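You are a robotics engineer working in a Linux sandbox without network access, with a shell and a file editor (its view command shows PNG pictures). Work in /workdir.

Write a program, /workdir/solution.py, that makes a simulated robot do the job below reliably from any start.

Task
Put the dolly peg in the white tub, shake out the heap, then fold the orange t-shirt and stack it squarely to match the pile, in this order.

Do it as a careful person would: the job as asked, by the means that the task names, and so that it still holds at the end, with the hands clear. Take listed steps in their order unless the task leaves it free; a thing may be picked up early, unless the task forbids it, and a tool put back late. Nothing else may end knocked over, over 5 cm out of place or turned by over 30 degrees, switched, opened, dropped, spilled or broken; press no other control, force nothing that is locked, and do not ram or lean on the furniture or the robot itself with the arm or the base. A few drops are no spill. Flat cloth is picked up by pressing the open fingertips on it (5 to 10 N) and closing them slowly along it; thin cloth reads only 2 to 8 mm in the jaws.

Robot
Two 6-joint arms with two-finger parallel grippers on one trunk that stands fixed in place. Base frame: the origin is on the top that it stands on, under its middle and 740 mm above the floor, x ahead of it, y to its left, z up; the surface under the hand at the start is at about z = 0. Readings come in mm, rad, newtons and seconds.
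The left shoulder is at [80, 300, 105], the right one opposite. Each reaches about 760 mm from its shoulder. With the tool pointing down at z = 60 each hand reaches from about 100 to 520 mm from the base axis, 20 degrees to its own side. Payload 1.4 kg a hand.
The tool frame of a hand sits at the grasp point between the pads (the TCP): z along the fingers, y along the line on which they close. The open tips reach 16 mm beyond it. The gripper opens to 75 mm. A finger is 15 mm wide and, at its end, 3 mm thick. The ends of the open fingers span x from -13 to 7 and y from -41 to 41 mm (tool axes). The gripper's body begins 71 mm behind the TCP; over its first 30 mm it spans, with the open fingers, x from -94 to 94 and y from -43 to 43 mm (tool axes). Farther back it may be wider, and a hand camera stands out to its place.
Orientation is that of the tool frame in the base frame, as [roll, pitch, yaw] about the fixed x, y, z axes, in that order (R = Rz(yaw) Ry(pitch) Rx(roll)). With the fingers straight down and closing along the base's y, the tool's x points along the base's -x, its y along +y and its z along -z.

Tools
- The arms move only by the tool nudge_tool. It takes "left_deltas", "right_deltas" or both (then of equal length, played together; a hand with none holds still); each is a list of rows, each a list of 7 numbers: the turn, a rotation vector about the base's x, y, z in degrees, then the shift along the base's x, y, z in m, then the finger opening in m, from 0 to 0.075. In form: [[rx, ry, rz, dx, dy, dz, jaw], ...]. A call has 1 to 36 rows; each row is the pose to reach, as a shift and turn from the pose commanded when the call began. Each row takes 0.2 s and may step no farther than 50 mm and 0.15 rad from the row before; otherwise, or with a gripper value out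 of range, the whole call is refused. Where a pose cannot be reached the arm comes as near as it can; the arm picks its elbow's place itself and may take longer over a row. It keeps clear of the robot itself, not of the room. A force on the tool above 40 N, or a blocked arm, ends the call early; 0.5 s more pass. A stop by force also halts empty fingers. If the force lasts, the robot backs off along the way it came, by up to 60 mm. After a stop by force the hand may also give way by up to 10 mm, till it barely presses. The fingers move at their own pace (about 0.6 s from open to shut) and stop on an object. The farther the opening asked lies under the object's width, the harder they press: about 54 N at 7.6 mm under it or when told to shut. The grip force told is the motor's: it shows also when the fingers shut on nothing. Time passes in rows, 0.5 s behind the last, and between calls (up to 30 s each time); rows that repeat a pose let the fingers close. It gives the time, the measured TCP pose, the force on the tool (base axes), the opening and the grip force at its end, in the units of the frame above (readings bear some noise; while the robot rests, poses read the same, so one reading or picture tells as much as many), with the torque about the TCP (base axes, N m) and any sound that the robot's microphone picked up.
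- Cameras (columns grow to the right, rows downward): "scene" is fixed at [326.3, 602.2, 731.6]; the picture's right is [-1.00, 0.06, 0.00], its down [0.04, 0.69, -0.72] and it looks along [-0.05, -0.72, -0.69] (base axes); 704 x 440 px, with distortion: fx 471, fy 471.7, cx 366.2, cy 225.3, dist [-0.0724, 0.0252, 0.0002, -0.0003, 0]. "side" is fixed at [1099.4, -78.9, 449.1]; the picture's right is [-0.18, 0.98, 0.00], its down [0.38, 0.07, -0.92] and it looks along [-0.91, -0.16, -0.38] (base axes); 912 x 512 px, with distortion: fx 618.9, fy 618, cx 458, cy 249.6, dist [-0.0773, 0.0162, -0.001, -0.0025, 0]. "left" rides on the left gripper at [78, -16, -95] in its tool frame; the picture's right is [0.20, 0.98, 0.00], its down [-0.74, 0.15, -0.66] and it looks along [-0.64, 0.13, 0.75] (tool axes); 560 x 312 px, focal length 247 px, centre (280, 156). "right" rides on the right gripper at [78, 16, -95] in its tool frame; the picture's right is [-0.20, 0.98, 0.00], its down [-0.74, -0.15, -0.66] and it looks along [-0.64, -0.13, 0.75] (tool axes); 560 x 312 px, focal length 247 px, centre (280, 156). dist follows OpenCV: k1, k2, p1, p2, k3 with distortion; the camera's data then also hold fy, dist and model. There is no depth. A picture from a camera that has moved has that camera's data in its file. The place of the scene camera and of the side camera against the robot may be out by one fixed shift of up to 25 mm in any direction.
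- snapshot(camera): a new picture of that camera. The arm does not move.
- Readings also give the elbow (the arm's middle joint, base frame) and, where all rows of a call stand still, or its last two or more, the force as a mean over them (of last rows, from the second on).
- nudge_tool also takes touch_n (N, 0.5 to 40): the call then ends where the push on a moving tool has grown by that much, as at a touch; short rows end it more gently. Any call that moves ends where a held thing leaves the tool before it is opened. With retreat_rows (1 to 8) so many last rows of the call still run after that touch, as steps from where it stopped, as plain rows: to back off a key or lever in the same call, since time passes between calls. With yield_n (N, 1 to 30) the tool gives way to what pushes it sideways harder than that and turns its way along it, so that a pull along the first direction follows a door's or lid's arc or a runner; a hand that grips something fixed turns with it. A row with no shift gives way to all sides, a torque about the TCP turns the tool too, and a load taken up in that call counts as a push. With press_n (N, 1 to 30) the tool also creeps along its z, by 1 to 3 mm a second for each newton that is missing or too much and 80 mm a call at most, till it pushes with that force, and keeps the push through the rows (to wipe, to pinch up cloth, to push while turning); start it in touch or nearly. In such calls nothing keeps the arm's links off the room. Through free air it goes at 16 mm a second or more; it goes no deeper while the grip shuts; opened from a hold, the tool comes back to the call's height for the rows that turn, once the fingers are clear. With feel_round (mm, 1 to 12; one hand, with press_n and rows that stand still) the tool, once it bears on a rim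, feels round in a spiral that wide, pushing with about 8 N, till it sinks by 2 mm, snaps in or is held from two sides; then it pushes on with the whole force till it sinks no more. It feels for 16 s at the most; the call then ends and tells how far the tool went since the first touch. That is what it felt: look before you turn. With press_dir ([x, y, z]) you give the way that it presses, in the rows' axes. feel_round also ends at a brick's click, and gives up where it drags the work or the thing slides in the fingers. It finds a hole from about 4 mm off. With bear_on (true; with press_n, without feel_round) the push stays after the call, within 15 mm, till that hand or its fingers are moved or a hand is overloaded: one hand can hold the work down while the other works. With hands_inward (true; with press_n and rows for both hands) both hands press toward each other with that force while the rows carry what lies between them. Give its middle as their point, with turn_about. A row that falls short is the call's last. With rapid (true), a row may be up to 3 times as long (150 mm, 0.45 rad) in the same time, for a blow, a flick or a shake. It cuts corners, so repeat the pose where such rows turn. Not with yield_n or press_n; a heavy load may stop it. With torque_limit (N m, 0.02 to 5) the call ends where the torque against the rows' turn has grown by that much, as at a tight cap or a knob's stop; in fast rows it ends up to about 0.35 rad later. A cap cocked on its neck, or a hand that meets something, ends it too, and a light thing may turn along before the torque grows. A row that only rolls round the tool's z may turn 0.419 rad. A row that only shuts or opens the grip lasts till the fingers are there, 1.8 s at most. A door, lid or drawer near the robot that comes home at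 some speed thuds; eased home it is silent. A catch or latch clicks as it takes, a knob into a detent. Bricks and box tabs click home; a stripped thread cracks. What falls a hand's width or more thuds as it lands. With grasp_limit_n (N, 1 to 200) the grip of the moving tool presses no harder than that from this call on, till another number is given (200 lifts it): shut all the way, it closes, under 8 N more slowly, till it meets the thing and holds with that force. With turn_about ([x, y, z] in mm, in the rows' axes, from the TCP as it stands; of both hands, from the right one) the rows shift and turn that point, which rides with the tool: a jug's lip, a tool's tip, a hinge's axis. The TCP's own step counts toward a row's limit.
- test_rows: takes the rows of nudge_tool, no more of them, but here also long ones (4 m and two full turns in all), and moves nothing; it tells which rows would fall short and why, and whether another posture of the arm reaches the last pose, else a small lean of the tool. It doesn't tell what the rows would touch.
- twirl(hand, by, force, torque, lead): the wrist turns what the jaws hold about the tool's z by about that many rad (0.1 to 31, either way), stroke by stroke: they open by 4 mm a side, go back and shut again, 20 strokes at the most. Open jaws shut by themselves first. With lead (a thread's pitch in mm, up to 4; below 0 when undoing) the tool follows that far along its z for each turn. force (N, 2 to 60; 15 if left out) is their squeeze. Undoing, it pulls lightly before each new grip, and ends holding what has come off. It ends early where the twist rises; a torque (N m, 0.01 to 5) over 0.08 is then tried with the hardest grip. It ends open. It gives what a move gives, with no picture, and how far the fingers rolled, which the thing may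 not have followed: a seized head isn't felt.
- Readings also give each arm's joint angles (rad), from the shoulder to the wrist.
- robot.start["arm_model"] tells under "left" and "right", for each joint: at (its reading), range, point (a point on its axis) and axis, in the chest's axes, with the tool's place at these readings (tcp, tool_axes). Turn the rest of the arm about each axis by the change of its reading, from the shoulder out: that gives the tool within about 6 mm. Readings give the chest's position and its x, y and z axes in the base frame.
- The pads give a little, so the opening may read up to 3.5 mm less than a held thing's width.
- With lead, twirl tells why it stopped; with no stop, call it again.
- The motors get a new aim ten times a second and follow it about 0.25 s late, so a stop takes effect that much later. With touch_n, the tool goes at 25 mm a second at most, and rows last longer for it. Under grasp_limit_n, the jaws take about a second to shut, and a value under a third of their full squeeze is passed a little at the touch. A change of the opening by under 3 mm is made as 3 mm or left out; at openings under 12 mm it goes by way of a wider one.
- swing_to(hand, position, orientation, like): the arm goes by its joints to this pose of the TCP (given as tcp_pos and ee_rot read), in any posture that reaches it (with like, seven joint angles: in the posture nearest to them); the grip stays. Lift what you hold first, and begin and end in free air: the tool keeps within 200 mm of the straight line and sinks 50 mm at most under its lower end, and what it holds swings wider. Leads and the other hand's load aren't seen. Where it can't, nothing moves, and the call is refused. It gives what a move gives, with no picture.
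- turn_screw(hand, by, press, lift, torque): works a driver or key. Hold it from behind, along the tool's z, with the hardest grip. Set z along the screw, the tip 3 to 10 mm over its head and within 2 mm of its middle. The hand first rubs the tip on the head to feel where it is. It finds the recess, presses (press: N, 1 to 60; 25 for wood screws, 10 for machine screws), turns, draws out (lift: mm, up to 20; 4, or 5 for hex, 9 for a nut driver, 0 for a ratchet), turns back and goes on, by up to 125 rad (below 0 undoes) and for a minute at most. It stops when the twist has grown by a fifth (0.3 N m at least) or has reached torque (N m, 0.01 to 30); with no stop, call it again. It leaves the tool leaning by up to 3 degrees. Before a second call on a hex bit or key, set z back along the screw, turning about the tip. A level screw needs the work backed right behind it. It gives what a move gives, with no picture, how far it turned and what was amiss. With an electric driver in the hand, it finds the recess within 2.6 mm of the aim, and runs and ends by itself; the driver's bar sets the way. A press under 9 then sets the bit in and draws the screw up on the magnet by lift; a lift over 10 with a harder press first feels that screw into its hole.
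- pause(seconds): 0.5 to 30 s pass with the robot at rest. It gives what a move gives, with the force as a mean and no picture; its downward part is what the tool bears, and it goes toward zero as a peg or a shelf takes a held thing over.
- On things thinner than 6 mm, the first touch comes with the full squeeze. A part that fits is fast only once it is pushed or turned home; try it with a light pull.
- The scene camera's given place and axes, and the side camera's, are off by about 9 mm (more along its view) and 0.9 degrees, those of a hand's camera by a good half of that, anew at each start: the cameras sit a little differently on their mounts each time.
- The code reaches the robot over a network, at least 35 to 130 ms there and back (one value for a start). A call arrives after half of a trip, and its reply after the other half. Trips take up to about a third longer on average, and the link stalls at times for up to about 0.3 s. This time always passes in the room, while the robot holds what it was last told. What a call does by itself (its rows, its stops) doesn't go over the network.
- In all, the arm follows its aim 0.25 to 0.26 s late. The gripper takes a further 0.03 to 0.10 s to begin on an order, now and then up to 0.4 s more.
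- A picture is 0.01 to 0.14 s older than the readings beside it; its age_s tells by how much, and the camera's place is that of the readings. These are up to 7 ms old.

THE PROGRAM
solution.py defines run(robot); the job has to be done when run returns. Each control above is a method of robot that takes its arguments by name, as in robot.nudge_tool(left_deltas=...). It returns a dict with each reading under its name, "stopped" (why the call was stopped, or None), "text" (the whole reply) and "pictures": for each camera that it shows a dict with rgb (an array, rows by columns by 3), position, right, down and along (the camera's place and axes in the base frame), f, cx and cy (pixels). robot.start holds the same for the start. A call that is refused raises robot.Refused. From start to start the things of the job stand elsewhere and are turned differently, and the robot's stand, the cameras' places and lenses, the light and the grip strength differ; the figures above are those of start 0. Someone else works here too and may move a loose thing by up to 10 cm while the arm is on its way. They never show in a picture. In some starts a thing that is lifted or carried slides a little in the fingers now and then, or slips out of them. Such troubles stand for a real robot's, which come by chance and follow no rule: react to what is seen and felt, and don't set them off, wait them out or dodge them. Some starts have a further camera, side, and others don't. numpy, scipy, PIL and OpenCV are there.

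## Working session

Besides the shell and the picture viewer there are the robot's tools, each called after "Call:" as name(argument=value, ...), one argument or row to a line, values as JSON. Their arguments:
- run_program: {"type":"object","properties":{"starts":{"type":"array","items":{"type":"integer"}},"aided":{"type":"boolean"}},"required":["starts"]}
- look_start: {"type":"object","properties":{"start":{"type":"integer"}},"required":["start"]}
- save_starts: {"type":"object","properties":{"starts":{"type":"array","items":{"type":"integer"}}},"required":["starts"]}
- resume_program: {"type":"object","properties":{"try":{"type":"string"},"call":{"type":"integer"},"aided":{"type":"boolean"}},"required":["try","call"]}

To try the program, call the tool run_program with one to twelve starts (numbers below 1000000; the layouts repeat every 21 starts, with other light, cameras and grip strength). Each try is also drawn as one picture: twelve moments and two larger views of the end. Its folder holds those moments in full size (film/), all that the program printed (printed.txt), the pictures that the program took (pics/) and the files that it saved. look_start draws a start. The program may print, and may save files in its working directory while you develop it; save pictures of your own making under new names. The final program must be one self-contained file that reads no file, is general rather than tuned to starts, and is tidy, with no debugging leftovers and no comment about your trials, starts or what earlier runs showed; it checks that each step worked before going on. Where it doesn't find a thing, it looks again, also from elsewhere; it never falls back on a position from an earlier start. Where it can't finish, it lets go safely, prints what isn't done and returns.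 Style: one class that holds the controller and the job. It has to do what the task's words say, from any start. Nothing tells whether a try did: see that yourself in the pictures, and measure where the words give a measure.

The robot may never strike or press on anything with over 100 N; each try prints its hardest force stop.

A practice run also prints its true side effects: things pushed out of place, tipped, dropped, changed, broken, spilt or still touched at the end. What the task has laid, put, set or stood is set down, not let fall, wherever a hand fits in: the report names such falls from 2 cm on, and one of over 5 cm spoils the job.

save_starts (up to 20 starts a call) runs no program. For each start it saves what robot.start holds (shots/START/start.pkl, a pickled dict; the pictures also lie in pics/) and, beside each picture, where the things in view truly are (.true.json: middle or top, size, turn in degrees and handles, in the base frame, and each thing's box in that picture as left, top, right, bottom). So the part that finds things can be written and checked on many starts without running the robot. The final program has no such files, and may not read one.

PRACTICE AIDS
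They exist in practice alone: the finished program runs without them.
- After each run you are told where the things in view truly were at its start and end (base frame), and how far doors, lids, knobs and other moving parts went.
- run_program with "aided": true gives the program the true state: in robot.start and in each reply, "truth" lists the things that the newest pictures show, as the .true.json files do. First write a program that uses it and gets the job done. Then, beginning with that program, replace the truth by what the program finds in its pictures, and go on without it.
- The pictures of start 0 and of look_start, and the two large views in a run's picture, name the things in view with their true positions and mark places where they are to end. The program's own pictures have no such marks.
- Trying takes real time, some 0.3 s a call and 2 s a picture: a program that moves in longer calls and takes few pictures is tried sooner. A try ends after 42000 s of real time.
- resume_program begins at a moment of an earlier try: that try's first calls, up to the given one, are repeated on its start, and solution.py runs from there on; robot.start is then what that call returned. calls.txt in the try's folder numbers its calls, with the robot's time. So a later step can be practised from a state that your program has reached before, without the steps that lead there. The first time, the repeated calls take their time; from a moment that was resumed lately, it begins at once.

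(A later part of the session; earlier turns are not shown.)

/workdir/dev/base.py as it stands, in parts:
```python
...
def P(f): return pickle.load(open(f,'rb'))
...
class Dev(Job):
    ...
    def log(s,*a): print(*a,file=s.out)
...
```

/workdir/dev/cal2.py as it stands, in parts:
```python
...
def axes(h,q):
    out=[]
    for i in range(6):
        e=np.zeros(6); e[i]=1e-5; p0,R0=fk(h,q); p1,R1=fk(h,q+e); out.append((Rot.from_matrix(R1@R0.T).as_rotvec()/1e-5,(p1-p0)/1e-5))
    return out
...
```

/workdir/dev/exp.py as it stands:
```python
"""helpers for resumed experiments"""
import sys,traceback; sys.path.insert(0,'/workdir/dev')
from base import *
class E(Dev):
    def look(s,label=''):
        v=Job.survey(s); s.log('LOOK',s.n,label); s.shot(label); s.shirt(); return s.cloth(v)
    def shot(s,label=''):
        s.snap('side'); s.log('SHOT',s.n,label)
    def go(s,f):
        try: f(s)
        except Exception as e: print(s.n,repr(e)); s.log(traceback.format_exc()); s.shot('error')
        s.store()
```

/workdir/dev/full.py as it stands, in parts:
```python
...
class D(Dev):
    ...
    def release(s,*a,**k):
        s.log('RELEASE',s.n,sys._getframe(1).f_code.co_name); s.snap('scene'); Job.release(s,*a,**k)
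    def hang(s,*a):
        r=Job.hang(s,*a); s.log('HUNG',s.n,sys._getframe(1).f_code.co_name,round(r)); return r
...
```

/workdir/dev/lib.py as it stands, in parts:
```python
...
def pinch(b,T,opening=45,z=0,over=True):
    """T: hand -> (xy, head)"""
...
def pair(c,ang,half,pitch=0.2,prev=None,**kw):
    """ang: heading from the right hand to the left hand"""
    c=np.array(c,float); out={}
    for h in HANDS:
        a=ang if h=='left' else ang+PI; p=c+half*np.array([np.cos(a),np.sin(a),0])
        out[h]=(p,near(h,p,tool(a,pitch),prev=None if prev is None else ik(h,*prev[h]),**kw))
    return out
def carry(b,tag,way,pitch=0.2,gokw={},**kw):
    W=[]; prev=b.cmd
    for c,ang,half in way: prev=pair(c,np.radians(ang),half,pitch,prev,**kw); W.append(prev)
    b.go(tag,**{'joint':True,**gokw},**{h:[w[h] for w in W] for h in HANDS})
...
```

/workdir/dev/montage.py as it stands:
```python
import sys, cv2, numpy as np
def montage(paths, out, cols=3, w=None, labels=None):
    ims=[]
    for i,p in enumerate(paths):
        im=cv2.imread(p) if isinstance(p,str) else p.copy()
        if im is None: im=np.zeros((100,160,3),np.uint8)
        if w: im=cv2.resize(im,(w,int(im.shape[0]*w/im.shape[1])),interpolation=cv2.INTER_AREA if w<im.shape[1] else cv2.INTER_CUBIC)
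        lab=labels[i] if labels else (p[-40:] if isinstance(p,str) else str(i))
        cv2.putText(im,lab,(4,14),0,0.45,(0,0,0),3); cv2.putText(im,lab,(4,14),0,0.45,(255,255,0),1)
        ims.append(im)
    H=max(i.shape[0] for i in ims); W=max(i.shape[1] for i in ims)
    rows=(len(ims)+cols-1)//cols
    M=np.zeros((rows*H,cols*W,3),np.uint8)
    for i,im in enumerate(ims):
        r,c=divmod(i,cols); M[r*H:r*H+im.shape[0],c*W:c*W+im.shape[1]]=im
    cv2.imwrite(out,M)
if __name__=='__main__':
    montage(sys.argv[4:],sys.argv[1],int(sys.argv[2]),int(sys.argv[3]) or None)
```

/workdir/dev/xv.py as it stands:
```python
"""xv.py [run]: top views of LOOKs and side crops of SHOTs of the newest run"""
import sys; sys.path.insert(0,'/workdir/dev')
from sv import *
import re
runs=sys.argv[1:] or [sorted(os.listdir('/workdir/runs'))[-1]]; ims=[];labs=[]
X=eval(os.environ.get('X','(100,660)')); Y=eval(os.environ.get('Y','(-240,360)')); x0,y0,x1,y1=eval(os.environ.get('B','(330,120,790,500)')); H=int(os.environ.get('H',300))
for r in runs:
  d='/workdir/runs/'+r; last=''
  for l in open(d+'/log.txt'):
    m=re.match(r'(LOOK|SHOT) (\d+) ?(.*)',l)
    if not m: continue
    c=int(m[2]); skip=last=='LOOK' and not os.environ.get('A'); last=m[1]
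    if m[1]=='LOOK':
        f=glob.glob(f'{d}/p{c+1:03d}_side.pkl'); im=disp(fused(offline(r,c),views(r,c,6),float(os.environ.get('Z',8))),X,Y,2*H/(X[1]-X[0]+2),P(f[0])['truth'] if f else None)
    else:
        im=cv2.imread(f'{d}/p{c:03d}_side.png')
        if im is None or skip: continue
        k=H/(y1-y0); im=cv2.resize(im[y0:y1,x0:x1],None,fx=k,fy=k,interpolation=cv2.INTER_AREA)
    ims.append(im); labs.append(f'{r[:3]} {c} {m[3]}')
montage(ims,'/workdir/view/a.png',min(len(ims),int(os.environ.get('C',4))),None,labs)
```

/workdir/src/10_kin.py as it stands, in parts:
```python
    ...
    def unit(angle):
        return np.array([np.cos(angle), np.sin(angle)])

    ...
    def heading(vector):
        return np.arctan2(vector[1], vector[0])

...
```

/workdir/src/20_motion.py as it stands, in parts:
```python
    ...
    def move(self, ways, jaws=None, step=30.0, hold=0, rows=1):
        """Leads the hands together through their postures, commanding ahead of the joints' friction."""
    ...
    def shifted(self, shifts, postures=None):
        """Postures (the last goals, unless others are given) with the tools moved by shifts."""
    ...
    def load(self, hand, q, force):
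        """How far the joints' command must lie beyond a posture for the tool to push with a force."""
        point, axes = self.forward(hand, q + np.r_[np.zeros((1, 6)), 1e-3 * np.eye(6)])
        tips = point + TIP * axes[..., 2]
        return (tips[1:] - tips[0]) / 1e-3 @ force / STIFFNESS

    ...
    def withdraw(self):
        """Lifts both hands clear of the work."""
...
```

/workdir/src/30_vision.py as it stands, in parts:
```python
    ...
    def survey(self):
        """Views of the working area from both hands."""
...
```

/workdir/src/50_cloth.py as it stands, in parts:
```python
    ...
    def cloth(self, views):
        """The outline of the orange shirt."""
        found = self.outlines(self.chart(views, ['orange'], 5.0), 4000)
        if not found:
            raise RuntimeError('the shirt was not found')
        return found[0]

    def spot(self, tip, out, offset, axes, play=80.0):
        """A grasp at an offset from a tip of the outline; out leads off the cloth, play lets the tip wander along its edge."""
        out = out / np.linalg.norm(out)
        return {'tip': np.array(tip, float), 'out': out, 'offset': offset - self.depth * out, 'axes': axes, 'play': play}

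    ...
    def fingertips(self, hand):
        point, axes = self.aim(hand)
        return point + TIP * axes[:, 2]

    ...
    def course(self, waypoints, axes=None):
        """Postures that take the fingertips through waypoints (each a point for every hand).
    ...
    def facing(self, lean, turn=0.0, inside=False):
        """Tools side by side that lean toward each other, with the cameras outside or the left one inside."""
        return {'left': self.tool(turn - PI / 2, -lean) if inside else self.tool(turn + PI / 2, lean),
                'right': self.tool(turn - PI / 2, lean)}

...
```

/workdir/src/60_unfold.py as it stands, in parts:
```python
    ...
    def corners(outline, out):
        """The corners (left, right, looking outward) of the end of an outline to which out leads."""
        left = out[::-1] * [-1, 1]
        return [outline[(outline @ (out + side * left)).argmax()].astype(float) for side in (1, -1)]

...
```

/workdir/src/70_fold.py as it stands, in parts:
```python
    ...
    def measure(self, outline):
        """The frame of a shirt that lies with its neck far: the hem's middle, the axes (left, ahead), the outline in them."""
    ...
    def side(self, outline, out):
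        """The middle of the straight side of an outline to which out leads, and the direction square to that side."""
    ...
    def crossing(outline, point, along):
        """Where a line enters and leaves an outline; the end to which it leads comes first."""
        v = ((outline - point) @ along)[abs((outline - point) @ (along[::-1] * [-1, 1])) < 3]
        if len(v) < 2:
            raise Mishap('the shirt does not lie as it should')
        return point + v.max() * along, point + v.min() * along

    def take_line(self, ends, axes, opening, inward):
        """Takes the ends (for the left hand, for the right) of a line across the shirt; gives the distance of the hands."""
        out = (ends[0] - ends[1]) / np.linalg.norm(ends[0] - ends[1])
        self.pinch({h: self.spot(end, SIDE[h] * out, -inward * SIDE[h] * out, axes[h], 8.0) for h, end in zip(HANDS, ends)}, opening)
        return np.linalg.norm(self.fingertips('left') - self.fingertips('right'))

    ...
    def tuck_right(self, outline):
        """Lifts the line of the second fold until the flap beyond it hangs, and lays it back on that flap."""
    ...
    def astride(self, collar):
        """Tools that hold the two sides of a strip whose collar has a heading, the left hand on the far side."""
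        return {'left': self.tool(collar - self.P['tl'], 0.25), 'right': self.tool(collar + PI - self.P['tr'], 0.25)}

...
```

View /workdir/view/a.png

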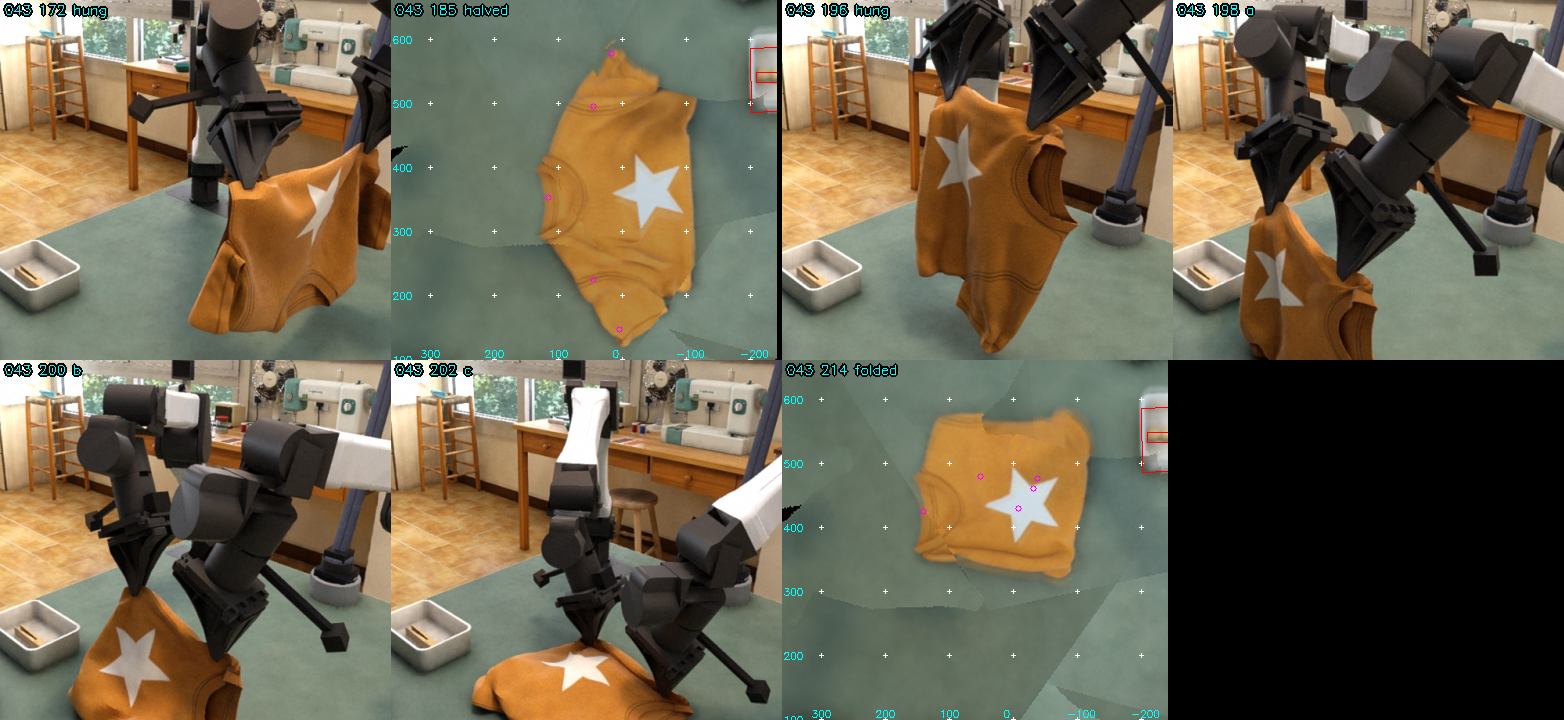

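```bash
cd /workdir; for k in 0 2 3 8 10 12 13; do echo $k $(grep -oE 'top [0-9.]+' runs/042_start$k/log.txt | awk '{print $2}' | tr '\n' ' '); done; python3 - <<'E'
import sys; sys.path.insert(0,'/workdir/dev')
from base import *
from montage import montage
p=P('/workdir/runs/043_start2/p215_side.pkl'); print([t for t in p['truth'] if t['name'].startswith('orange')])
import json; print(json.load(open(glob.glob('/workdir/shots/2/pics/*scene*.true.json')[0])))
fs=['043_start2/p215_side','043_start2/p186_side','042_start2/p215_side','042_start2/p238_side']
ims=[cv2.resize(cv2.imread(f'/workdir/runs/{f}.png')[300:512,250:800],None,fx=1.45,fy=1.45,interpolation=cv2.INTER_CUBIC) for f in fs]
ims+=[cv2.resize(cv2.imread(f),None,fx=1,fy=1) for f in sorted(glob.glob('/workdir/runs/043_start2/p21[34]_*t.png'))]
montage(ims,'/workdir/view/a.png',2,None,fs+['l','r'])
E
```

```text
0 111.0 32.0 32.0 32.0 30.0 30.0 40.0 40.0 49.0 49.0 79.0
2 111.0 52.0 29.0 29.0 23.0 29.0 48.0 48.0 77.0
3 111.0 36.0 31.0 31.0 34.0 34.0 53.0
8 111.0 24.0 24.0 24.0 22.0 31.0 48.0 48.0 78.0
10 111.0 86.0 42.0 42.0 30.0 30.0 30.0 23.0 34.0 34.0 25.0 26.0 50.0
12 111.0 27.0 39.0 49.0 39.0 39.0 36.0 41.0 58.0 58.0 89.0
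13 111.0 27.0 29.0 29.0 34.0 33.0 48.0 48.0 77.0
[{'name': 'orange t-shirt', 'centre': [447.0, -3.0, 14.0], 'corners': [[548.0, -113.0, 1.0], [556.0, 116.0, 8.0], [373.0, 152.0, 5.0], [323.0, -80.0, 14.0]], 'top_z': 49.0, 'own_corners': [[460.0, -32.0, 7.0], [476.0, -38.0, 2.0], [479.0, 51.0, 7.0], [429.0, -8.0, 2.0]], 'lies_open': 0.38, 'neck': [424.0, 140.0, 2.0]}]
{'time_s': 0.0, 'things': [{'name': 'dolly peg', 'centre': [447.0, -257.0, 9.0], 'size': [17.0, 110.0, 17.0], 'yaw': -1.0, 'tilt': 0, 'foot_top_z': [0.0, 17.0], 'box': [287, 189, 308, 225]}, {'name': 'dolly tub', 'top': [536.0, -271.0, 4.0], 'size': [94.0, 134.0], 'yaw': 1.0}, {'name': 'orange t-shirt', 'centre': [254.0, -203.0, 32.0], 'corners': [[210.0, -301.0, 2.0], [354.0, -133.0, 4.0], [306.0, -102.0, 3.0], [137.0, -251.0, 8.0]], 'top_z': 111.0, 'own_corners': [[250.0, -124.0, 1.0], [259.0, -196.0, 1.0], [156.0, -252.0, 1.0], [331.0, -148.0, 1.0]], 'lies_open': 0.21, 'neck': [232.0, -287.0, 5.0], 'box': [329, 186, 434, 268]}, {'name': 'white tub', 'centre': [536.0, -271.0, 23.0], 'size': [100.0, 140.0, 45.0], 'yaw': 1.0, 'tilt': 0, 'foot_top_z': [0.0, 45.0], 'box': [229, 167, 291, 222]}, {'name': 'folded blue t-shirt', 'centre': [763.0, -242.0, 31.0], 'size': [189.0, 229.0, 21.0], 'yaw': 20.0, 'tilt': 0, 'foot_top_z': [21.0, 42.0], 'box': [118, 157, 205, 222]}, {'name': 'folded white t-shirt', 'centre': [769.0, -239.0, 10.0], 'size': [189.0, 229.0, 21.0], 'yaw': 17.0, 'tilt': 0, 'foot_top_z': [-2.0, 22.0], 'box': [117, 166, 205, 227]}]}
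```

View /workdir/view/a.png

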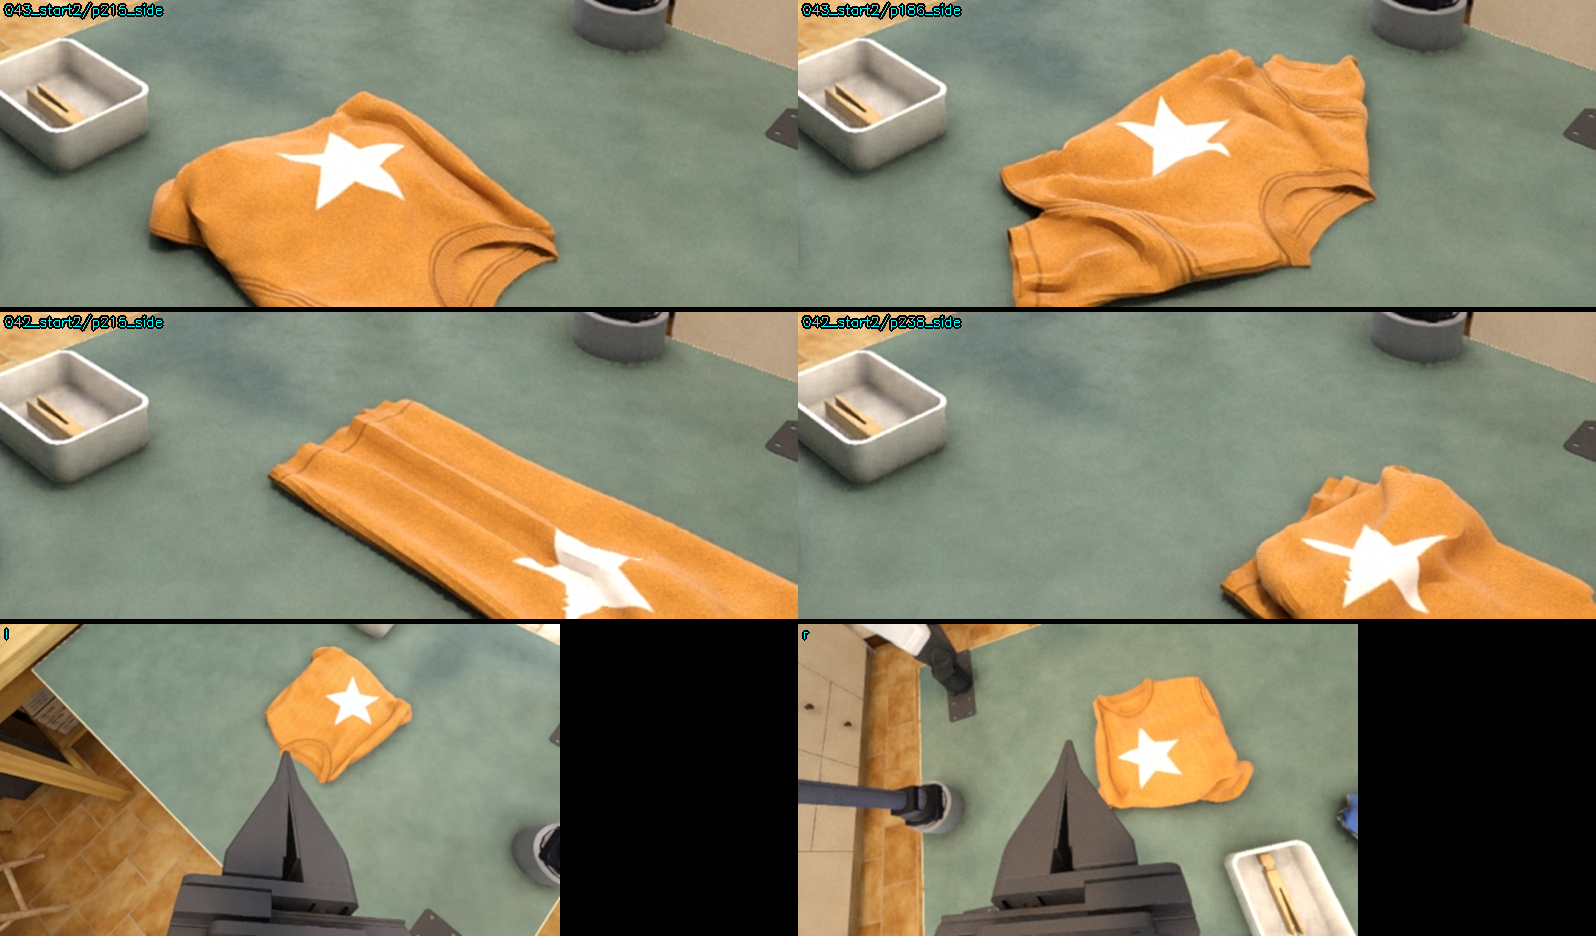

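```bash
cd /workdir; cp solution.py dev/x043.py; cat >> dev/exp.py <<'E'
M='mock' in os.getcwd()
def rect(x0,x1,y0,y1): return np.float32(np.concatenate([np.linspace(a,b,150) for a,b in (((x0,y0),(x0,y1)),((x0,y1),(x1,y1)),((x1,y1),(x1,y0)),((x1,y0),(x0,y0)))]))
def look(j,label,*r):
    if M: j.withdraw(); j.move(SURVEY[0],step=90); return rect(*r) if r else None
    return j.look(label)
E
cat > solution.py <<'E'
import sys; sys.path.insert(0,'/workdir/dev')
from exp import *
def tuck_left(self, outline):
    shirt = self.measure(outline)
    left, ahead = shirt['axes']
    ends = self.crossing(outline, shirt['origin'] + 99 * left, ahead)
    span = self.take_line(ends, self.facing(0.0, self.heading(ahead) - PI / 2, True), 42.0, 24.0)
    span = self.hang(370, span - 10, True)
    way = ((585, 375), (620, 335), (540, 220), (452, 120), (378, 55), (324, 28), (280, 8))
    self.carry(self.course([self.pair(x, z, span, 45.0) for x, z in way], self.facing(0.3, 0.0, True)))
    self.release(30.0)
def main(j):
    j.P=dict(tl=0.75,tr=1.25)
    o=j.cloth(j.survey()) if not M else rect(150,580,-112,202)
    tuck_left(j,o); j.tuck_right(j.cloth(j.survey()) if not M else rect(275,620,-170,260))
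    o=look(j,'strip',275,465,-170,260)
    middle,near=j.side(o,j.unit(PI)); collar=near[::-1]*[1,-1]; turn=j.heading(collar)
    ends=j.crossing(o,middle+(((o-middle)@collar).max()-228)*collar,-near)
    span=j.take_line(ends,j.astride(turn),42.,22.)+6
    f=lambda way,**k:j.carry(j.course([j.pair(370,z,span,y,-PI/2) for y,z in way],j.astride(PI/2)),step=30,hold=2)
    f(((40,120),(60,285))); j.shot('hung')
    f(((80,245),(25,170))); j.shot('a')
    f(((-45,95),(-105,50),(-150,16))); j.release(34.)
    o=look(j,'E2',275,465,-160,70)
    middle,near=j.side(o,j.unit(PI)); collar=near[::-1]*[1,-1]; turn=j.heading(collar); axes=j.astride(turn)
    j.pinch({h:j.spot(tip,collar-SIDE[h]*near,20*SIDE[h]*near-20*collar,axes[h]) for h,tip in zip(HANDS,j.corners(o,collar)[::-1])},42.)
    span=np.linalg.norm(j.fingertips('left')-j.fingertips('right'))+6
    f(((40,120),(0,280),(30,450))); j.shot('hung')
    f(((70,410),(0,330),(-80,250),(-120,205))); j.shot('a')
    f(((-70,175),(0,120),(60,55),(90,16))); j.release(34.)
    look(j,'E1')
def run(robot): E(robot,('042_start2',153) if not M else None).go(main)
E
python3 dev/dry.py 3 2>/dev/null | cut -c1-80 | tail -28
```

```text
[26] send<pinch  |l (444,47,-38) |r (269,12,-43) gap (54,100,121) (-25,-28,-92)(
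[27] send<pinch  |l (444,47,-38) |r (269,12,-43) gap (63,100,121) (-25,-28,-92)(
[28] send<pinch  |l (445,36,51) |r (289,29,47) gap (34,100,130) (-23,-32,-92)(55
[29] send<<lambda>  |l (435,72,306) |r (283,53,293) gap (31,100,142) (30,-52,-80
SHOT 30 hung
[31] send<<lambda>  |l (448,27,183) |r (286,24,185) gap (34,100,178) (-3,-54,-84
SHOT 32 a
[33] send<<lambda>  |l (447,-143,18) |r (291,-155,31) gap (40,100,46) (-5,-53,-8
[34] send<release  |l (447,-143,18) |r (291,-155,31) gap (41,100,46) (-5,-53,-84
[35] send<release  |l (449,-143,100) |r (288,-156,103) gap (38,100,39) (0,-61,-7
[36] send<rise  |l (451,-145,189) |r (285,-155,178) gap (44,100,51) (6,-70,-71)(
[37] send<look  |l (329,244,359) |r (336,-116,340) gap (73,100,90) (60,-59,-55)(
[38] send<pinch  |l (450,56,58) |r (287,46,60) gap (35,100,76) (-19,-44,-88)(45,
[39] send<pinch  |l (450,56,39) |r (286,46,40) gap (39,100,143) (-21,-44,-87)(44
[40] send<pinch  |l (445,63,-11) |r (266,21,-15) gap (35,100,139) (-26,-38,-89)(
[41] send<pinch  |l (443,64,-39) |r (271,30,-42) gap (55,100,134) (-26,-38,-89)(
[42] send<pinch  |l (443,64,-39) |r (271,30,-42) gap (64,100,134) (-26,-38,-89)(
[43] send<pinch  |l (446,52,51) |r (289,46,48) gap (30,100,143) (-24,-42,-88)(44
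[44] send<<lambda>  |l (440,50,474) |r (281,20,451) gap (31,100,152) (46,-80,-38
SHOT 45 hung
[46] send<<lambda>  |l (450,-112,204) |r (284,-119,218) gap (38,100,109) (4,-74,
SHOT 47 a
[48] send<<lambda>  |l (455,100,19) |r (286,96,32) gap (35,100,126) (-25,-33,-91
[49] send<release  |l (455,100,19) |r (286,96,32) gap (36,100,152) (-25,-33,-91)
[50] send<release  |l (449,97,107) |r (285,83,104) gap (39,100,153) (-17,-40,-90
[51] send<rise  |l (447,97,179) |r (284,81,180) gap (39,100,167) (-2,-46,-89)(63
[52] send<look  |l (334,246,363) |r (329,-117,348) gap (48,100,74) (60,-59,-55)(
```

Call:
resume_program(
  try="042_start2",
  call=153,
  aided=true,
)

```text
start 2: the program ran to its end; ended at 365 s after 110 calls; force stops 0; side effects: none; picture: runs/044_start2/film.png
truly, at the start (base frame, mm): dolly peg middle [447.0, -257.0, 9.0], turned -1.0 degrees; dolly tub top [536.0, -271.0, 4.0], turned 1.0 degrees; orange t-shirt middle [254.0, -203.0, 32.0], its own corners (two of the hem, then the upper outer ends) [[250.0, -124.0, 1.0], [259.0, -196.0, 1.0], [156.0, -252.0, 1.0], [331.0, -148.0, 1.0]], the middle of its top edge [232.0, -287.0, 5.0], 21% lying open; white tub middle [536.0, -271.0, 23.0], turned 1.0 degrees; folded blue t-shirt middle [763.0, -242.0, 31.0], turned 20.0 degrees; folded white t-shirt middle [769.0, -239.0, 10.0], turned 17.0 degrees
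truly, at the end (base frame, mm): dolly peg middle [540.0, -264.0, 13.0], turned 0.0 degrees; dolly tub top [536.0, -271.0, 4.0], turned 1.0 degrees; orange t-shirt middle [369.0, -5.0, 13.0], its own corners (two of the hem, then the upper outer ends) [[233.0, 16.0, 1.0], [475.0, -1.0, 2.0], [426.0, 0.0, 10.0], [342.0, 61.0, 1.0]], the middle of its top edge [399.0, 128.0, 3.0], 43% lying open; white tub middle [536.0, -271.0, 23.0], turned 1.0 degrees
```

```bash
cd /workdir; grep -E 'own|w=[1-9]\.[0-9].*w=' runs/044_start2/log.txt | grep -v 'pinch<take.*F(.*,[1-9][0-9]*) w=4' | cut -c1-150 | tail -24; B='(250,0,750,500)' H=380 python3 dev/xv.py
```

```text
[170] pinch<take_line t=221/86  |l (538,133,56) e(4,4,17) F(-6,1,-1) w=4.2 |r (194,137,33) e(-1,-4,-8) F(3,5,0) w=3.4
[171] hang<tuck_left t=224/116  |l (304,220,379) e(-16,0,-2) F(0,0,2) w=3.9 |r (320,-134,375) e(-2,-1,-5) F(-3,-1,-6) w=3.4
[172] stretch<hang t=226/124  |l (320,235,376) e(0,1,-5) F(-1,-1,-5) w=3.9 |r (320,-145,378) e(-2,0,-3) F(1,2,4) w=3.4
[173] stretch<hang t=226/131  |l (316,246,380) e(-4,0,-1) F(1,-1,4) w=3.9 |r (320,-157,378) e(-2,2,-3) F(0,3,5) w=3.4
[174] stretch<hang t=227/136  |l (319,255,378) e(-1,-4,-3) F(-2,-5,-5) w=3.9 |r (321,-164,379) e(-1,8,-2) F(2,4,4) w=3.4
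[175] stretch<hang t=228/143  |l (309,259,385) e(-11,-13,4) F(0,-4,4) w=3.9 |r (321,-170,381) e(-1,14,0) F(1,4,4) w=3.4
[176] shake<hang t=230/159  |l (312,263,380) e(-8,-9,-1) F(-2,-5,-4) w=3.9 |r (323,-168,379) e(1,17,-1) F(-2,5,-6) w=3.4
[177] tuck_left<main t=237/210  |l (281,256,27) e(0,-9,3) F(4,-2,1) w=3.9 |r (289,-164,25) e(8,10,1) F(3,2,2) w=3.4
[197] pinch<take_line t=268/379  |l (455,221,38) e(-3,-1,-2) F(-1,0,-3) w=2.8 |r (442,-153,35) e(-2,-1,-6) F(-1,0,-2) w=4.2
[198] tuck_right<main t=273/424  |l (447,223,28) e(0,-3,5) F(-5,0,2) w=2.8 |r (430,-151,27) e(0,3,4) F(-6,0,1) w=4.2
    own (321,-145,2) (380,-161,2) (376,166,10) (365,169,4) neck (384,253,5) open 0.53 top 29.0 box (439,-167,9) (466,244,14) (270,230,10) (265,-151,5)
[218] pinch<take_line t=300/553  |l (416,52,29) e(-1,-1,18) F(-3,2,2) w=3.4 |r (285,43,26) e(12,14,22) F(-1,-2,3) w=5.3
[219] pinch<take_line t=302/564  |l (420,49,35) e(-1,2,-5) F(6,-3,1) w=3.4 |r (289,47,41) e(4,4,3) F(2,1,-1) w=5.0
[220] <lambda><main t=305/591  |l (428,74,292) e(-5,2,-4) F(0,-1,-2) w=3.4 |r (295,49,290) e(-1,-3,-5) F(-1,1,-4) w=5.0
[222] <lambda><main t=308/614  |l (432,35,183) e(-4,1,0) F(-6,2,-3) w=3.4 |r (297,23,178) e(1,1,-4) F(2,4,2) w=5.0
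[224] <lambda><main t=311/647  |l (439,-145,40) e(3,-4,11) F(-7,6,0) w=3.4 |r (301,-148,31) e(5,2,2) F(2,3,2) w=5.0
    own (252,0,11) (447,-55,10) (450,-22,1) (358,-15,4) neck (397,52,2) open 0.35 top 36.0 box (443,-172,25) (498,43,9) (269,25,26) (267,-153,7)
[244] pinch<main t=339/799  |l (470,13,29) e(2,-8,21) F(-2,1,7) w=4.5 |r (293,-7,27) e(12,10,18) F(1,-1,3) w=4.8
[245] pinch<main t=340/815  |l (470,12,34) e(-2,-1,-5) F(8,-2,1) w=4.5 |r (297,-6,37) e(4,-2,-2) F(0,1,-2) w=4.8
[246] <lambda><main t=345/885  |l (441,40,461) e(-8,-2,5) F(1,-2,4) w=4.2 |r (280,16,455) e(9,-5,-1) F(2,-3,-6) w=4.5
[248] <lambda><main t=349/938  |l (454,-115,216) e(-2,-7,-1) F(2,-2,2) w=4.2 |r (280,-116,219) e(5,5,0) F(1,4,3) w=4.5
[250] <lambda><main t=353/985  |l (459,93,31) e(-2,-2,1) F(4,-2,3) w=4.2 |r (279,83,31) e(3,-2,2) F(-1,-5,0) w=4.2
    own (233,16,1) (475,-1,2) (426,0,10) (342,61,1) neck (399,128,3) open 0.43 top 48.0 box (202,-74,9) (513,-97,20) (490,116,12) (271,113,12)
```

View /workdir/view/a.png

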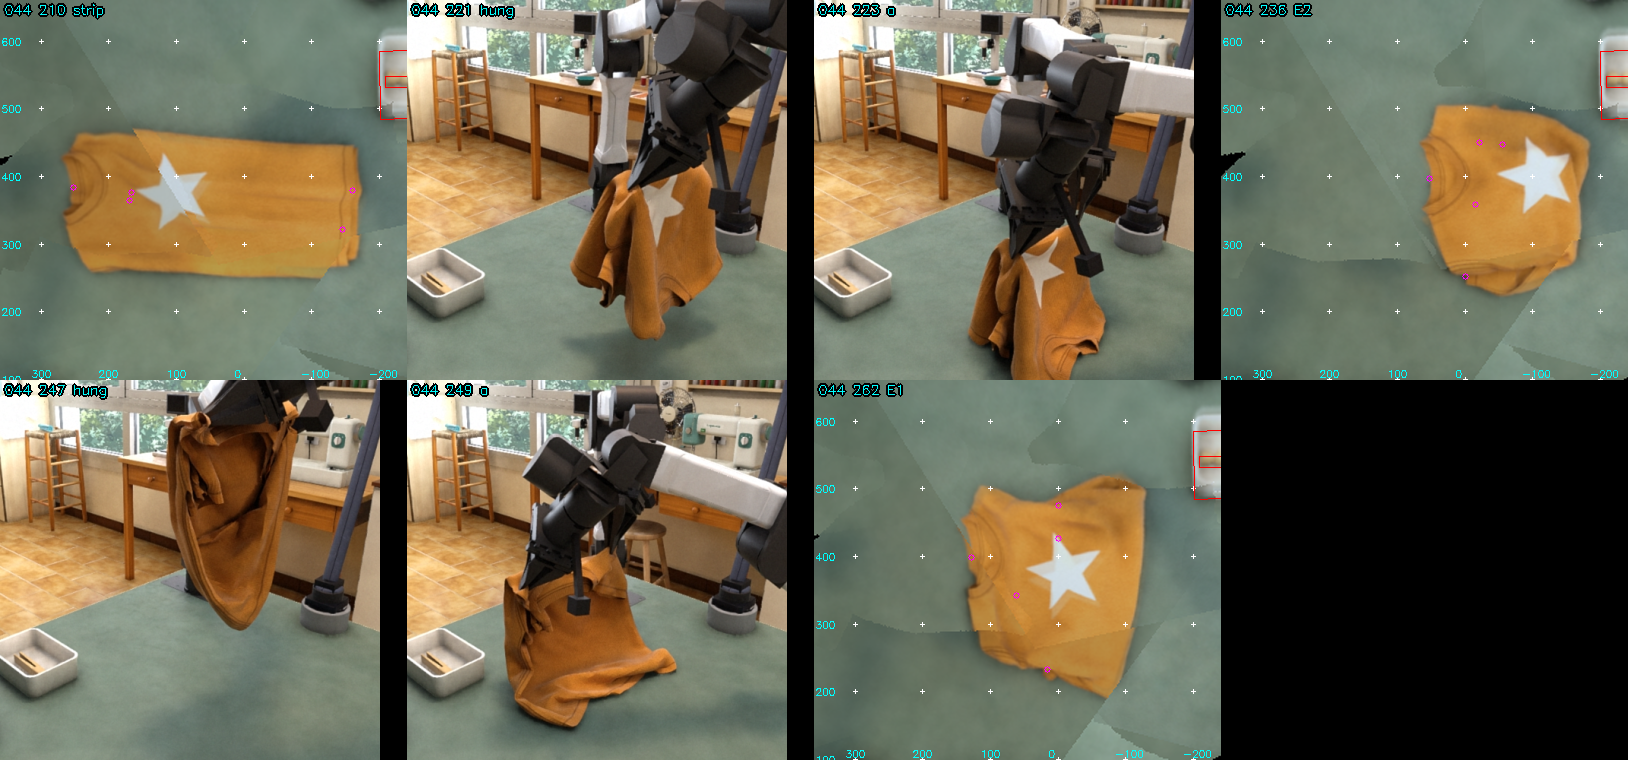

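```bash
cd /workdir; cp solution.py dev/x044.py; cat > dev/strokes.py <<'E'
import sys,glob,re
run=sys.argv[1]
for d in sorted(glob.glob(f'/workdir/runs/{run}_*'),key=lambda d:int(d.split('start')[-1].split('_')[0])):
    if sys.argv[2:] and d.split('start')[-1] not in sys.argv[2:]: continue
    print('==',d[-10:]); cur=''
    for l in open(d+'/log.txt'):
        l=l.strip()
        if l.startswith(('HOME','LAY','GOAL')):
            print(l)
            if l.startswith('LAY') and 'IN' in __import__('os').environ: break
        elif l.startswith('STROKE'): cur=re.sub(r'STROKE (.)\w+ pile|heading',r'\1',l)
        elif l.startswith('FELT'): cur+=' z'+l.split(',')[-1][:-1]
        elif l.startswith('FAILED'): cur+=' !'+l[7:30]
        elif l.startswith('TRUE') and cur: print(cur,'->',l[5:].split('orange')[0].replace('blue','b').replace('white','w')); cur=''
E
IN=1 python3 dev/strokes.py 042 0 2 3 4 8 13
```

```text
== 042_start0
HOME (814,-166) 87 (222,185)
r (814,-166) 87 (222,185) at (758,-220) by (-104,110)  7 z32 ->  b (728,-100) -23 w (732,-106) -25 
r (731,-91) 70 (220,184) at (698,-114) by (-110,101)  16 z33 ->  b (632,-3) -29 w (635,-11) -32 
r (631,-2) 65 (203,188) at (616,48) by (-110,-56)  32 z34 ->  b (525,-56) -24 w (530,-62) -26 
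r (523,-48) 68 (218,185) at (584,-9) by (-110,39)  29 z34 ->  b (437,-28) -9 w (453,-30) -11 
r (432,-23) 80 (218,188) at (451,23) by (-70,-38)  40 z35 ->  b (374,-67) -6 w (390,-69) -9 
r (369,-61) 84 (219,187) at (403,-29) by (-13,26)  38 z34 ->  b (366,-35) -4 w (381,-37) -7 
LAY (363,-30) 87
== 042_start2
HOME (770,-244) 111 (223,185)
r (770,-244) 111 (223,185) at (717,-198) by (-54,104)  9 z35 ->  b (713,-137) 21 w (720,-135) 18 
r (718,-139) 113 (221,179) at (673,-142) by (-27,106)  14 z34 ->  b (689,-37) 15 w (692,-35) 12 
r (695,-44) 107 (211,181) at (679,-108) by (-108,5)  17 z34 ->  b (597,-40) 5 w (604,-39) 2 
r (599,-42) 95 (220,187) at (636,15) by (10,-22)  29 z35 ->  b (608,-64) 1 w (618,-65) -1 
r (612,-67) 94 (224,184) at (570,-134) by (-84,84)  18 z34 ->  b (549,4) -12 w (562,0) -15 
r (551,2) 78 (219,190) at (511,59) by (97,-65)  39 z36 ->  b (655,-74) -18 w (663,-80) -21 
r (664,-76) 74 (223,188) at (680,-141) by (-56,20)  14 z33 ->  b (607,-49) -23 w (611,-56) -25 
r (608,-53) 68 (218,185) at (548,-76) by (-53,90)  25 z34 ->  b (567,28) -33 w (572,19) -36 
r (567,18) 57 (208,183) at (611,-10) by (-110,-110)  28 z35 ->  b (462,-78) -40 w (466,-87) -42 
r (462,-79) 51 (221,184) at (428,-97) by (-107,-43)  29 z34 ->  b (356,-114) -39 w (361,-124) -42 
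r (355,-113) 51 (219,187) at (373,-48) by (-63,32)  39 z35 ->  b (310,-79) -31 w (315,-87) -34 
r (309,-77) 57 (222,187) at (244,-96) by (49,-74)  48 z34 ->  b (363,-133) -19 w (371,-138) -21 
r (361,-133) 74 (225,174) at (381,-130) by (-41,64)  28 z34 ->  b (331,-66) -16 w (341,-72) -18 
LAY (329,-75) 75
== 042_start3
HOME (826,-153) 121 (221,185)
r (826,-153) 121 (221,185) at (749,-127) by (-78,97)  14 z35 ->  b (738,-82) 18 w (744,-81) 16 
r (752,-74) 112 (221,183) at (690,-62) by (-78,95)  21 z36 ->  b (669,6) 14 w (672,7) 11 
r (682,9) 108 (213,182) at (646,-33) by (-110,60)  24 z35 ->  b (581,58) 1 w (591,56) -2 
r (586,59) 90 (208,186) at (618,59) by (5,-86)  33 z36 ->  b (592,-29) 0 w (603,-30) -2 
r (601,-23) 91 (222,184) at (548,-86) by (-70,85)  24 z35 ->  b (554,36) -17 w (563,30) -19 
== 042_start4
HOME (784,-199) 111 (220,189)
r (784,-199) 111 (220,189) at (716,-172) by (-66,110)  11 z33 ->  b (713,-107) 11 w (716,-106) 8 
r (718,-101) 104 (219,182) at (688,-146) by (-110,75)  14 z34 ->  b (616,-48) 2 w (625,-48) 0 
r (618,-44) 92 (214,185) at (579,-96) by (-86,41)  21 z34 ->  b (550,-25) -9 w (566,-28) -12 
r (549,-20) 80 (216,187) at (606,-3) by (25,-48)  29 z34 ->  b (584,-81) -15 w (595,-85) -17 
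r (588,-76) 77 (222,187) at (553,-25) by (-20,32)  29 z34 ->  b (570,-46) -14 w (582,-51) -17 
r (570,-49) 77 (204,184) at (611,-113) by (-110,-41)  19 z33 ->  b (484,-78) -28 w (488,-86) -31 
r (485,-71) 63 (218,185) at (444,-102) by (-110,-110)  27 z34 ->  b (373,-179) -21 w (379,-184) -24 
r (371,-170) 67 (217,188) at (355,-146) by (-101,82)  28 z33 ->  b (284,-90) -12 w (298,-94) -14 
LAY (283,-87) 77
== 042_start8
HOME (786,-211) 119 (222,188)
r (786,-211) 119 (222,188) at (757,-156) by (-96,95)  12 z34 ->  b (684,-109) 34 w (696,-107) 31 
r (695,-105) 126 (218,179) at (672,-79) by (-110,110)  20 z34 ->  b (589,4) 37 w (601,6) 34 
r (601,7) 130 (221,181) at (648,0) by (-110,-82)  27 z35 ->  b (483,-79) 36 w (495,-76) 34 
r (489,-79) 125 (224,189) at (486,-128) by (-110,25)  22 z33 ->  b (392,-58) 26 w (405,-56) 24 
r (399,-60) 117 (221,185) at (440,-104) by (-109,-34)  27 z33 ->  b (289,-90) 21 w (299,-88) 19 
r (294,-91) 109 (221,188) at (260,-165) by (-86,80)  34 z32 ->  b (231,-23) 7 w (238,-23) 4 
r (238,-30) 97 (207,184) at (285,32) by (67,-50)  56 z34 ->  b (306,-58) -9 w (320,-64) -12 
r (312,-60) 84 (224,172) at (313,-105) by (-59,14)  38 z31 ->  b (254,-40) -11 w (266,-46) -14 
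LAY (259,-38) 78
== 42_start13
HOME (730,-281) 96 (221,186)
r (730,-281) 96 (221,186) at (754,-335) by (1,110)  -3 z34 ->  b (725,-155) 15 w (736,-206) 9 
r (725,-166) 105 (221,186) at (755,-144) by (-67,109)  13 z34 ->  b (667,-61) 22 w (689,-111) 17 
r (666,-73) 114 (221,181) at (694,-113) by (-36,105)  16 z34 ->  b (625,41) 29 w (659,-6) 24 
r (626,30) 121 (222,178) at (605,-23) by (-110,-62)  27 z35 ->  b (502,-19) 46 w (548,-58) 41 
r (501,-28) 136 (223,185) at (575,-40) by (-110,-84)  27 z35 ->  b (397,-96) 41 w (440,-138) 36 
r (391,-104) 130 (220,188) at (388,-188) by (-90,59)  19 z35 ->  b (334,-47) 30 w (370,-94) 25 
r (329,-54) 119 (221,185) at (375,-23) by (38,-94)  41 z36 ->  b (382,-136) 24 w (407,-186) 19 
r (377,-140) 115 (219,186) at (375,-203) by (-105,78)  17 z35 ->  b (290,-65) 20 w (310,-115) 15 
r (283,-71) 108 (218,187) at (308,-23) by (88,-4)  48 z36 ->  b (376,-60) 7 w (384,-113) 2 
LAY (374,-65) 97
```

```bash
cd /workdir; cp -r src backup/src_ctx11a; cat > dev/h.py <<'E'
import sys; sys.path.insert(0,'/workdir/dev')
from exp import *
def halve(j,o,top=218,way=((235,215),(185,170),(115,145),(50,80),(0,35),(-40,8))):
    shirt=j.measure(o); left,ahead=shirt['axes']
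    ends=j.crossing(o,shirt['origin']+(shirt['length']-top)*ahead,left)
    span=j.take_line(ends,j.facing(0.25,j.heading(ahead)),42.,22.)+6
    up=((370,45,120,0),(370,45,270,0),(360,70,270,.5),(350,120,270,1.0),(335,200,260,1.5))
    j.carry(j.course([j.pair(x,z,span,y,t) for x,y,z,t in up],[j.facing(0.3,t) for *_,t in up]),hold=2)
    j.carry(j.course([j.pair(335,z,span,y,1.55) for y,z in way],j.facing(0.3,1.55)),step=35); unpinch(j,0,44.)
def unpinch(j,height,opening,force=3.0):
    g=j.shifted({h:(height-j.fingertips(h)[2])*UP for h in HANDS})
    j.move({h:[q,q+j.load(h,q,-force*UP)] for h,q in g.items()},step=12)
    j.move({h:j.goal[h] for h in HANDS},dict.fromkeys(HANDS,opening),rows=4,hold=1)
    j.move({h:[g[h],j.shifted({h:20*UP},g)[h]] for h in HANDS}); j.move(j.shifted(dict.fromkeys(HANDS,55*UP)))
def take_side(j,o,off=97):
    middle,out=j.side(o,j.unit(-PI/2)); ahead=-out; left=j.unit(j.heading(ahead)+PI/2)
    e=j.crossing(o,middle+30*ahead,left); centre=(e[0]+e[1])/2; j.log('width',np.linalg.norm(e[0]-e[1]),'length',((o-middle)@ahead).max())
    ends=j.crossing(o,centre+off*left,ahead); turn=j.heading(ahead)-PI/2
    return j.take_line(ends,j.facing(0.3,turn),42.,20.)+6
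def accordion(j,span,way,c=(440,-60),shots=(),base=0):
    f=lambda way:j.carry(j.course([j.pair(c[0]+x,z+base,span,c[1]) for x,z in way],j.facing(0.35)),step=30,hold=1)
    m=np.mean([j.fingertips(h) for h in HANDS],0)
    j.carry(j.course([j.pair(m[0]+30,110,span,m[1]),j.pair(m[0]+90,270,span,m[1]),j.pair(c[0]-60,350+base,span,c[1])],j.facing(0.35)),hold=3)
    k=0
    for n in (*shots,len(way)):
        f(way[k:n]); k=n; j.shot(str(way[n-1]))
E
cat > solution.py <<'E'
import sys; sys.path.insert(0,'/workdir/dev')
from h import *
def main(j):
    halve(j,j.cloth(j.survey()) if not M else rect(150,580,-112,202))
    span=take_side(j,look(j,'halved',178,492,-50,170))
    accordion(j,span,((-40,325),(35,245),(105,190),(115,172),(55,140),(-10,70),(-45,45),(-78,22)),shots=(2,4,6))
    unpinch(j,8,44.); look(j,'folded')
def run(robot): E(robot,('042_start2',153) if not M else None).go(main)
E
python3 dev/dry.py 3 2>/dev/null | cut -c1-130 | tail -28
```

```text
[10] send<unpinch  |l (184,-11,-4) |r (466,-51,-7) gap (56,100,126) (30,-16,-94)(-95,-9,-29) (-13,18,-97)(78,-59,-21)
[11] send<unpinch  |l (193,-35,44) |r (474,-46,47) gap (37,100,130) (32,-20,-93)(-95,-10,-30) (-10,20,-97)(79,-58,-20)
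[12] send<unpinch  |l (191,-33,99) |r (472,-48,101) gap (37,100,140) (32,-24,-92)(-95,-12,-30) (-5,22,-97)(79,-58,-18)
[13] send<rise  |l (190,-30,179) |r (470,-49,180) gap (56,100,155) (34,-29,-89)(-94,-12,-32) (10,30,-95)(80,-59,-10)
[14] send<look  |l (328,244,369) |r (333,-116,340) gap (84,100,78) (60,-59,-55)(15,-58,80) (9,85,-52)(4,52,86)
width 314.0 length 220.0
[15] send<pinch  |l (240,157,62) |r (240,-36,61) gap (33,100,26) (2,-39,-92)(-4,92,-39) (-2,35,-94)(6,-94,-35)
[16] send<pinch  |l (239,157,42) |r (240,-36,42) gap (39,100,54) (2,-39,-92)(-4,92,-39) (-2,35,-94)(6,-94,-35)
[17] send<pinch  |l (219,174,2) |r (225,-58,-1) gap (40,100,36) (-1,-36,-93)(-6,93,-35) (-5,30,-95)(5,-95,-30)
[18] send<pinch  |l (229,167,-12) |r (232,-48,-19) gap (53,100,44) (-1,-36,-93)(-6,93,-35) (-5,30,-95)(5,-95,-30)
[19] send<pinch  |l (229,167,-12) |r (232,-48,-19) gap (53,100,44) (-1,-36,-93)(-6,93,-35) (-5,30,-95)(5,-95,-30)
[20] send<pinch  |l (236,153,47) |r (237,-34,48) gap (39,100,48) (2,-39,-92)(-4,92,-39) (-2,35,-94)(6,-94,-35)
[21] send<accordion  |l (370,41,356) |r (366,-169,368) gap (44,100,71) (36,-65,-67)(17,75,-64) (52,48,-71)(8,-85,-52)
[22] send<<lambda>  |l (479,38,260) |r (468,-161,256) gap (86,100,168) (29,-55,-78)(8,83,-55) (32,46,-83)(4,-88,-47)
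SHOT 23 (35, 245)
[24] send<<lambda>  |l (558,44,178) |r (554,-163,183) gap (81,100,204) (33,-53,-78)(8,84,-54) (28,43,-86)(7,-90,-42)
SHOT 25 (115, 172)
[26] send<<lambda>  |l (430,32,88) |r (433,-153,86) gap (33,100,185) (-8,-32,-94)(-3,95,-32) (-10,36,-93)(-3,-93,-36)
SHOT 27 (-10, 70)
[28] send<<lambda>  |l (364,37,38) |r (364,-159,37) gap (33,100,146) (-7,-33,-94)(1,94,-33) (-6,36,-93)(2,-93,-36)
SHOT 29 (-78, 22)
[30] send<unpinch  |l (357,45,5) |r (357,-163,8) gap (38,100,142) (-8,-31,-95)(0,95,-31) (-8,35,-94)(1,-94,-35)
[31] send<unpinch  |l (357,45,5) |r (357,-163,8) gap (43,100,142) (-8,-31,-95)(0,95,-31) (-8,35,-94)(1,-94,-35)
[32] send<unpinch  |l (360,36,53) |r (361,-156,52) gap (30,100,146) (-7,-33,-94)(1,94,-33) (-6,36,-93)(2,-93,-36)
[33] send<unpinch  |l (359,37,108) |r (359,-157,107) gap (36,100,158) (-7,-33,-94)(1,94,-33) (-6,36,-93)(2,-93,-36)
[34] send<rise  |l (358,40,180) |r (357,-158,179) gap (41,100,150) (-1,-37,-93)(2,93,-37) (-1,38,-92)(3,-92,-38)
[35] send<look  |l (334,246,363) |r (328,-117,338) gap (98,100,50) (60,-59,-55)(15,-58,80) (9,85,-52)(4,52,86)
```

Call:
resume_program(
  try="042_start2",
  call=153,
  aided=true,
)

```text
start 2: the program ran to its end; ended at 289 s after 69 calls; force stops 0; side effects: none; picture: runs/045_start2/film.png
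truly, at the start (base frame, mm): dolly peg middle [447.0, -257.0, 9.0], turned -1.0 degrees; dolly tub top [536.0, -271.0, 4.0], turned 1.0 degrees; orange t-shirt middle [254.0, -203.0, 32.0], its own corners (two of the hem, then the upper outer ends) [[250.0, -124.0, 1.0], [259.0, -196.0, 1.0], [156.0, -252.0, 1.0], [331.0, -148.0, 1.0]], the middle of its top edge [232.0, -287.0, 5.0], 21% lying open; white tub middle [536.0, -271.0, 23.0], turned 1.0 degrees; folded blue t-shirt middle [763.0, -242.0, 31.0], turned 20.0 degrees; folded white t-shirt middle [769.0, -239.0, 10.0], turned 17.0 degrees
truly, at the end (base frame, mm): dolly peg middle [540.0, -264.0, 13.0], turned 0.0 degrees; dolly tub top [536.0, -271.0, 4.0], turned 1.0 degrees; orange t-shirt middle [440.0, -92.0, 17.0], its own corners (two of the hem, then the upper outer ends) [[454.0, -135.0, 17.0], [373.0, -128.0, 1.0], [408.0, -39.0, 1.0], [463.0, -89.0, 17.0]], the middle of its top edge [442.0, 52.0, 2.0], 28% lying open; white tub middle [536.0, -271.0, 23.0], turned 1.0 degrees
```

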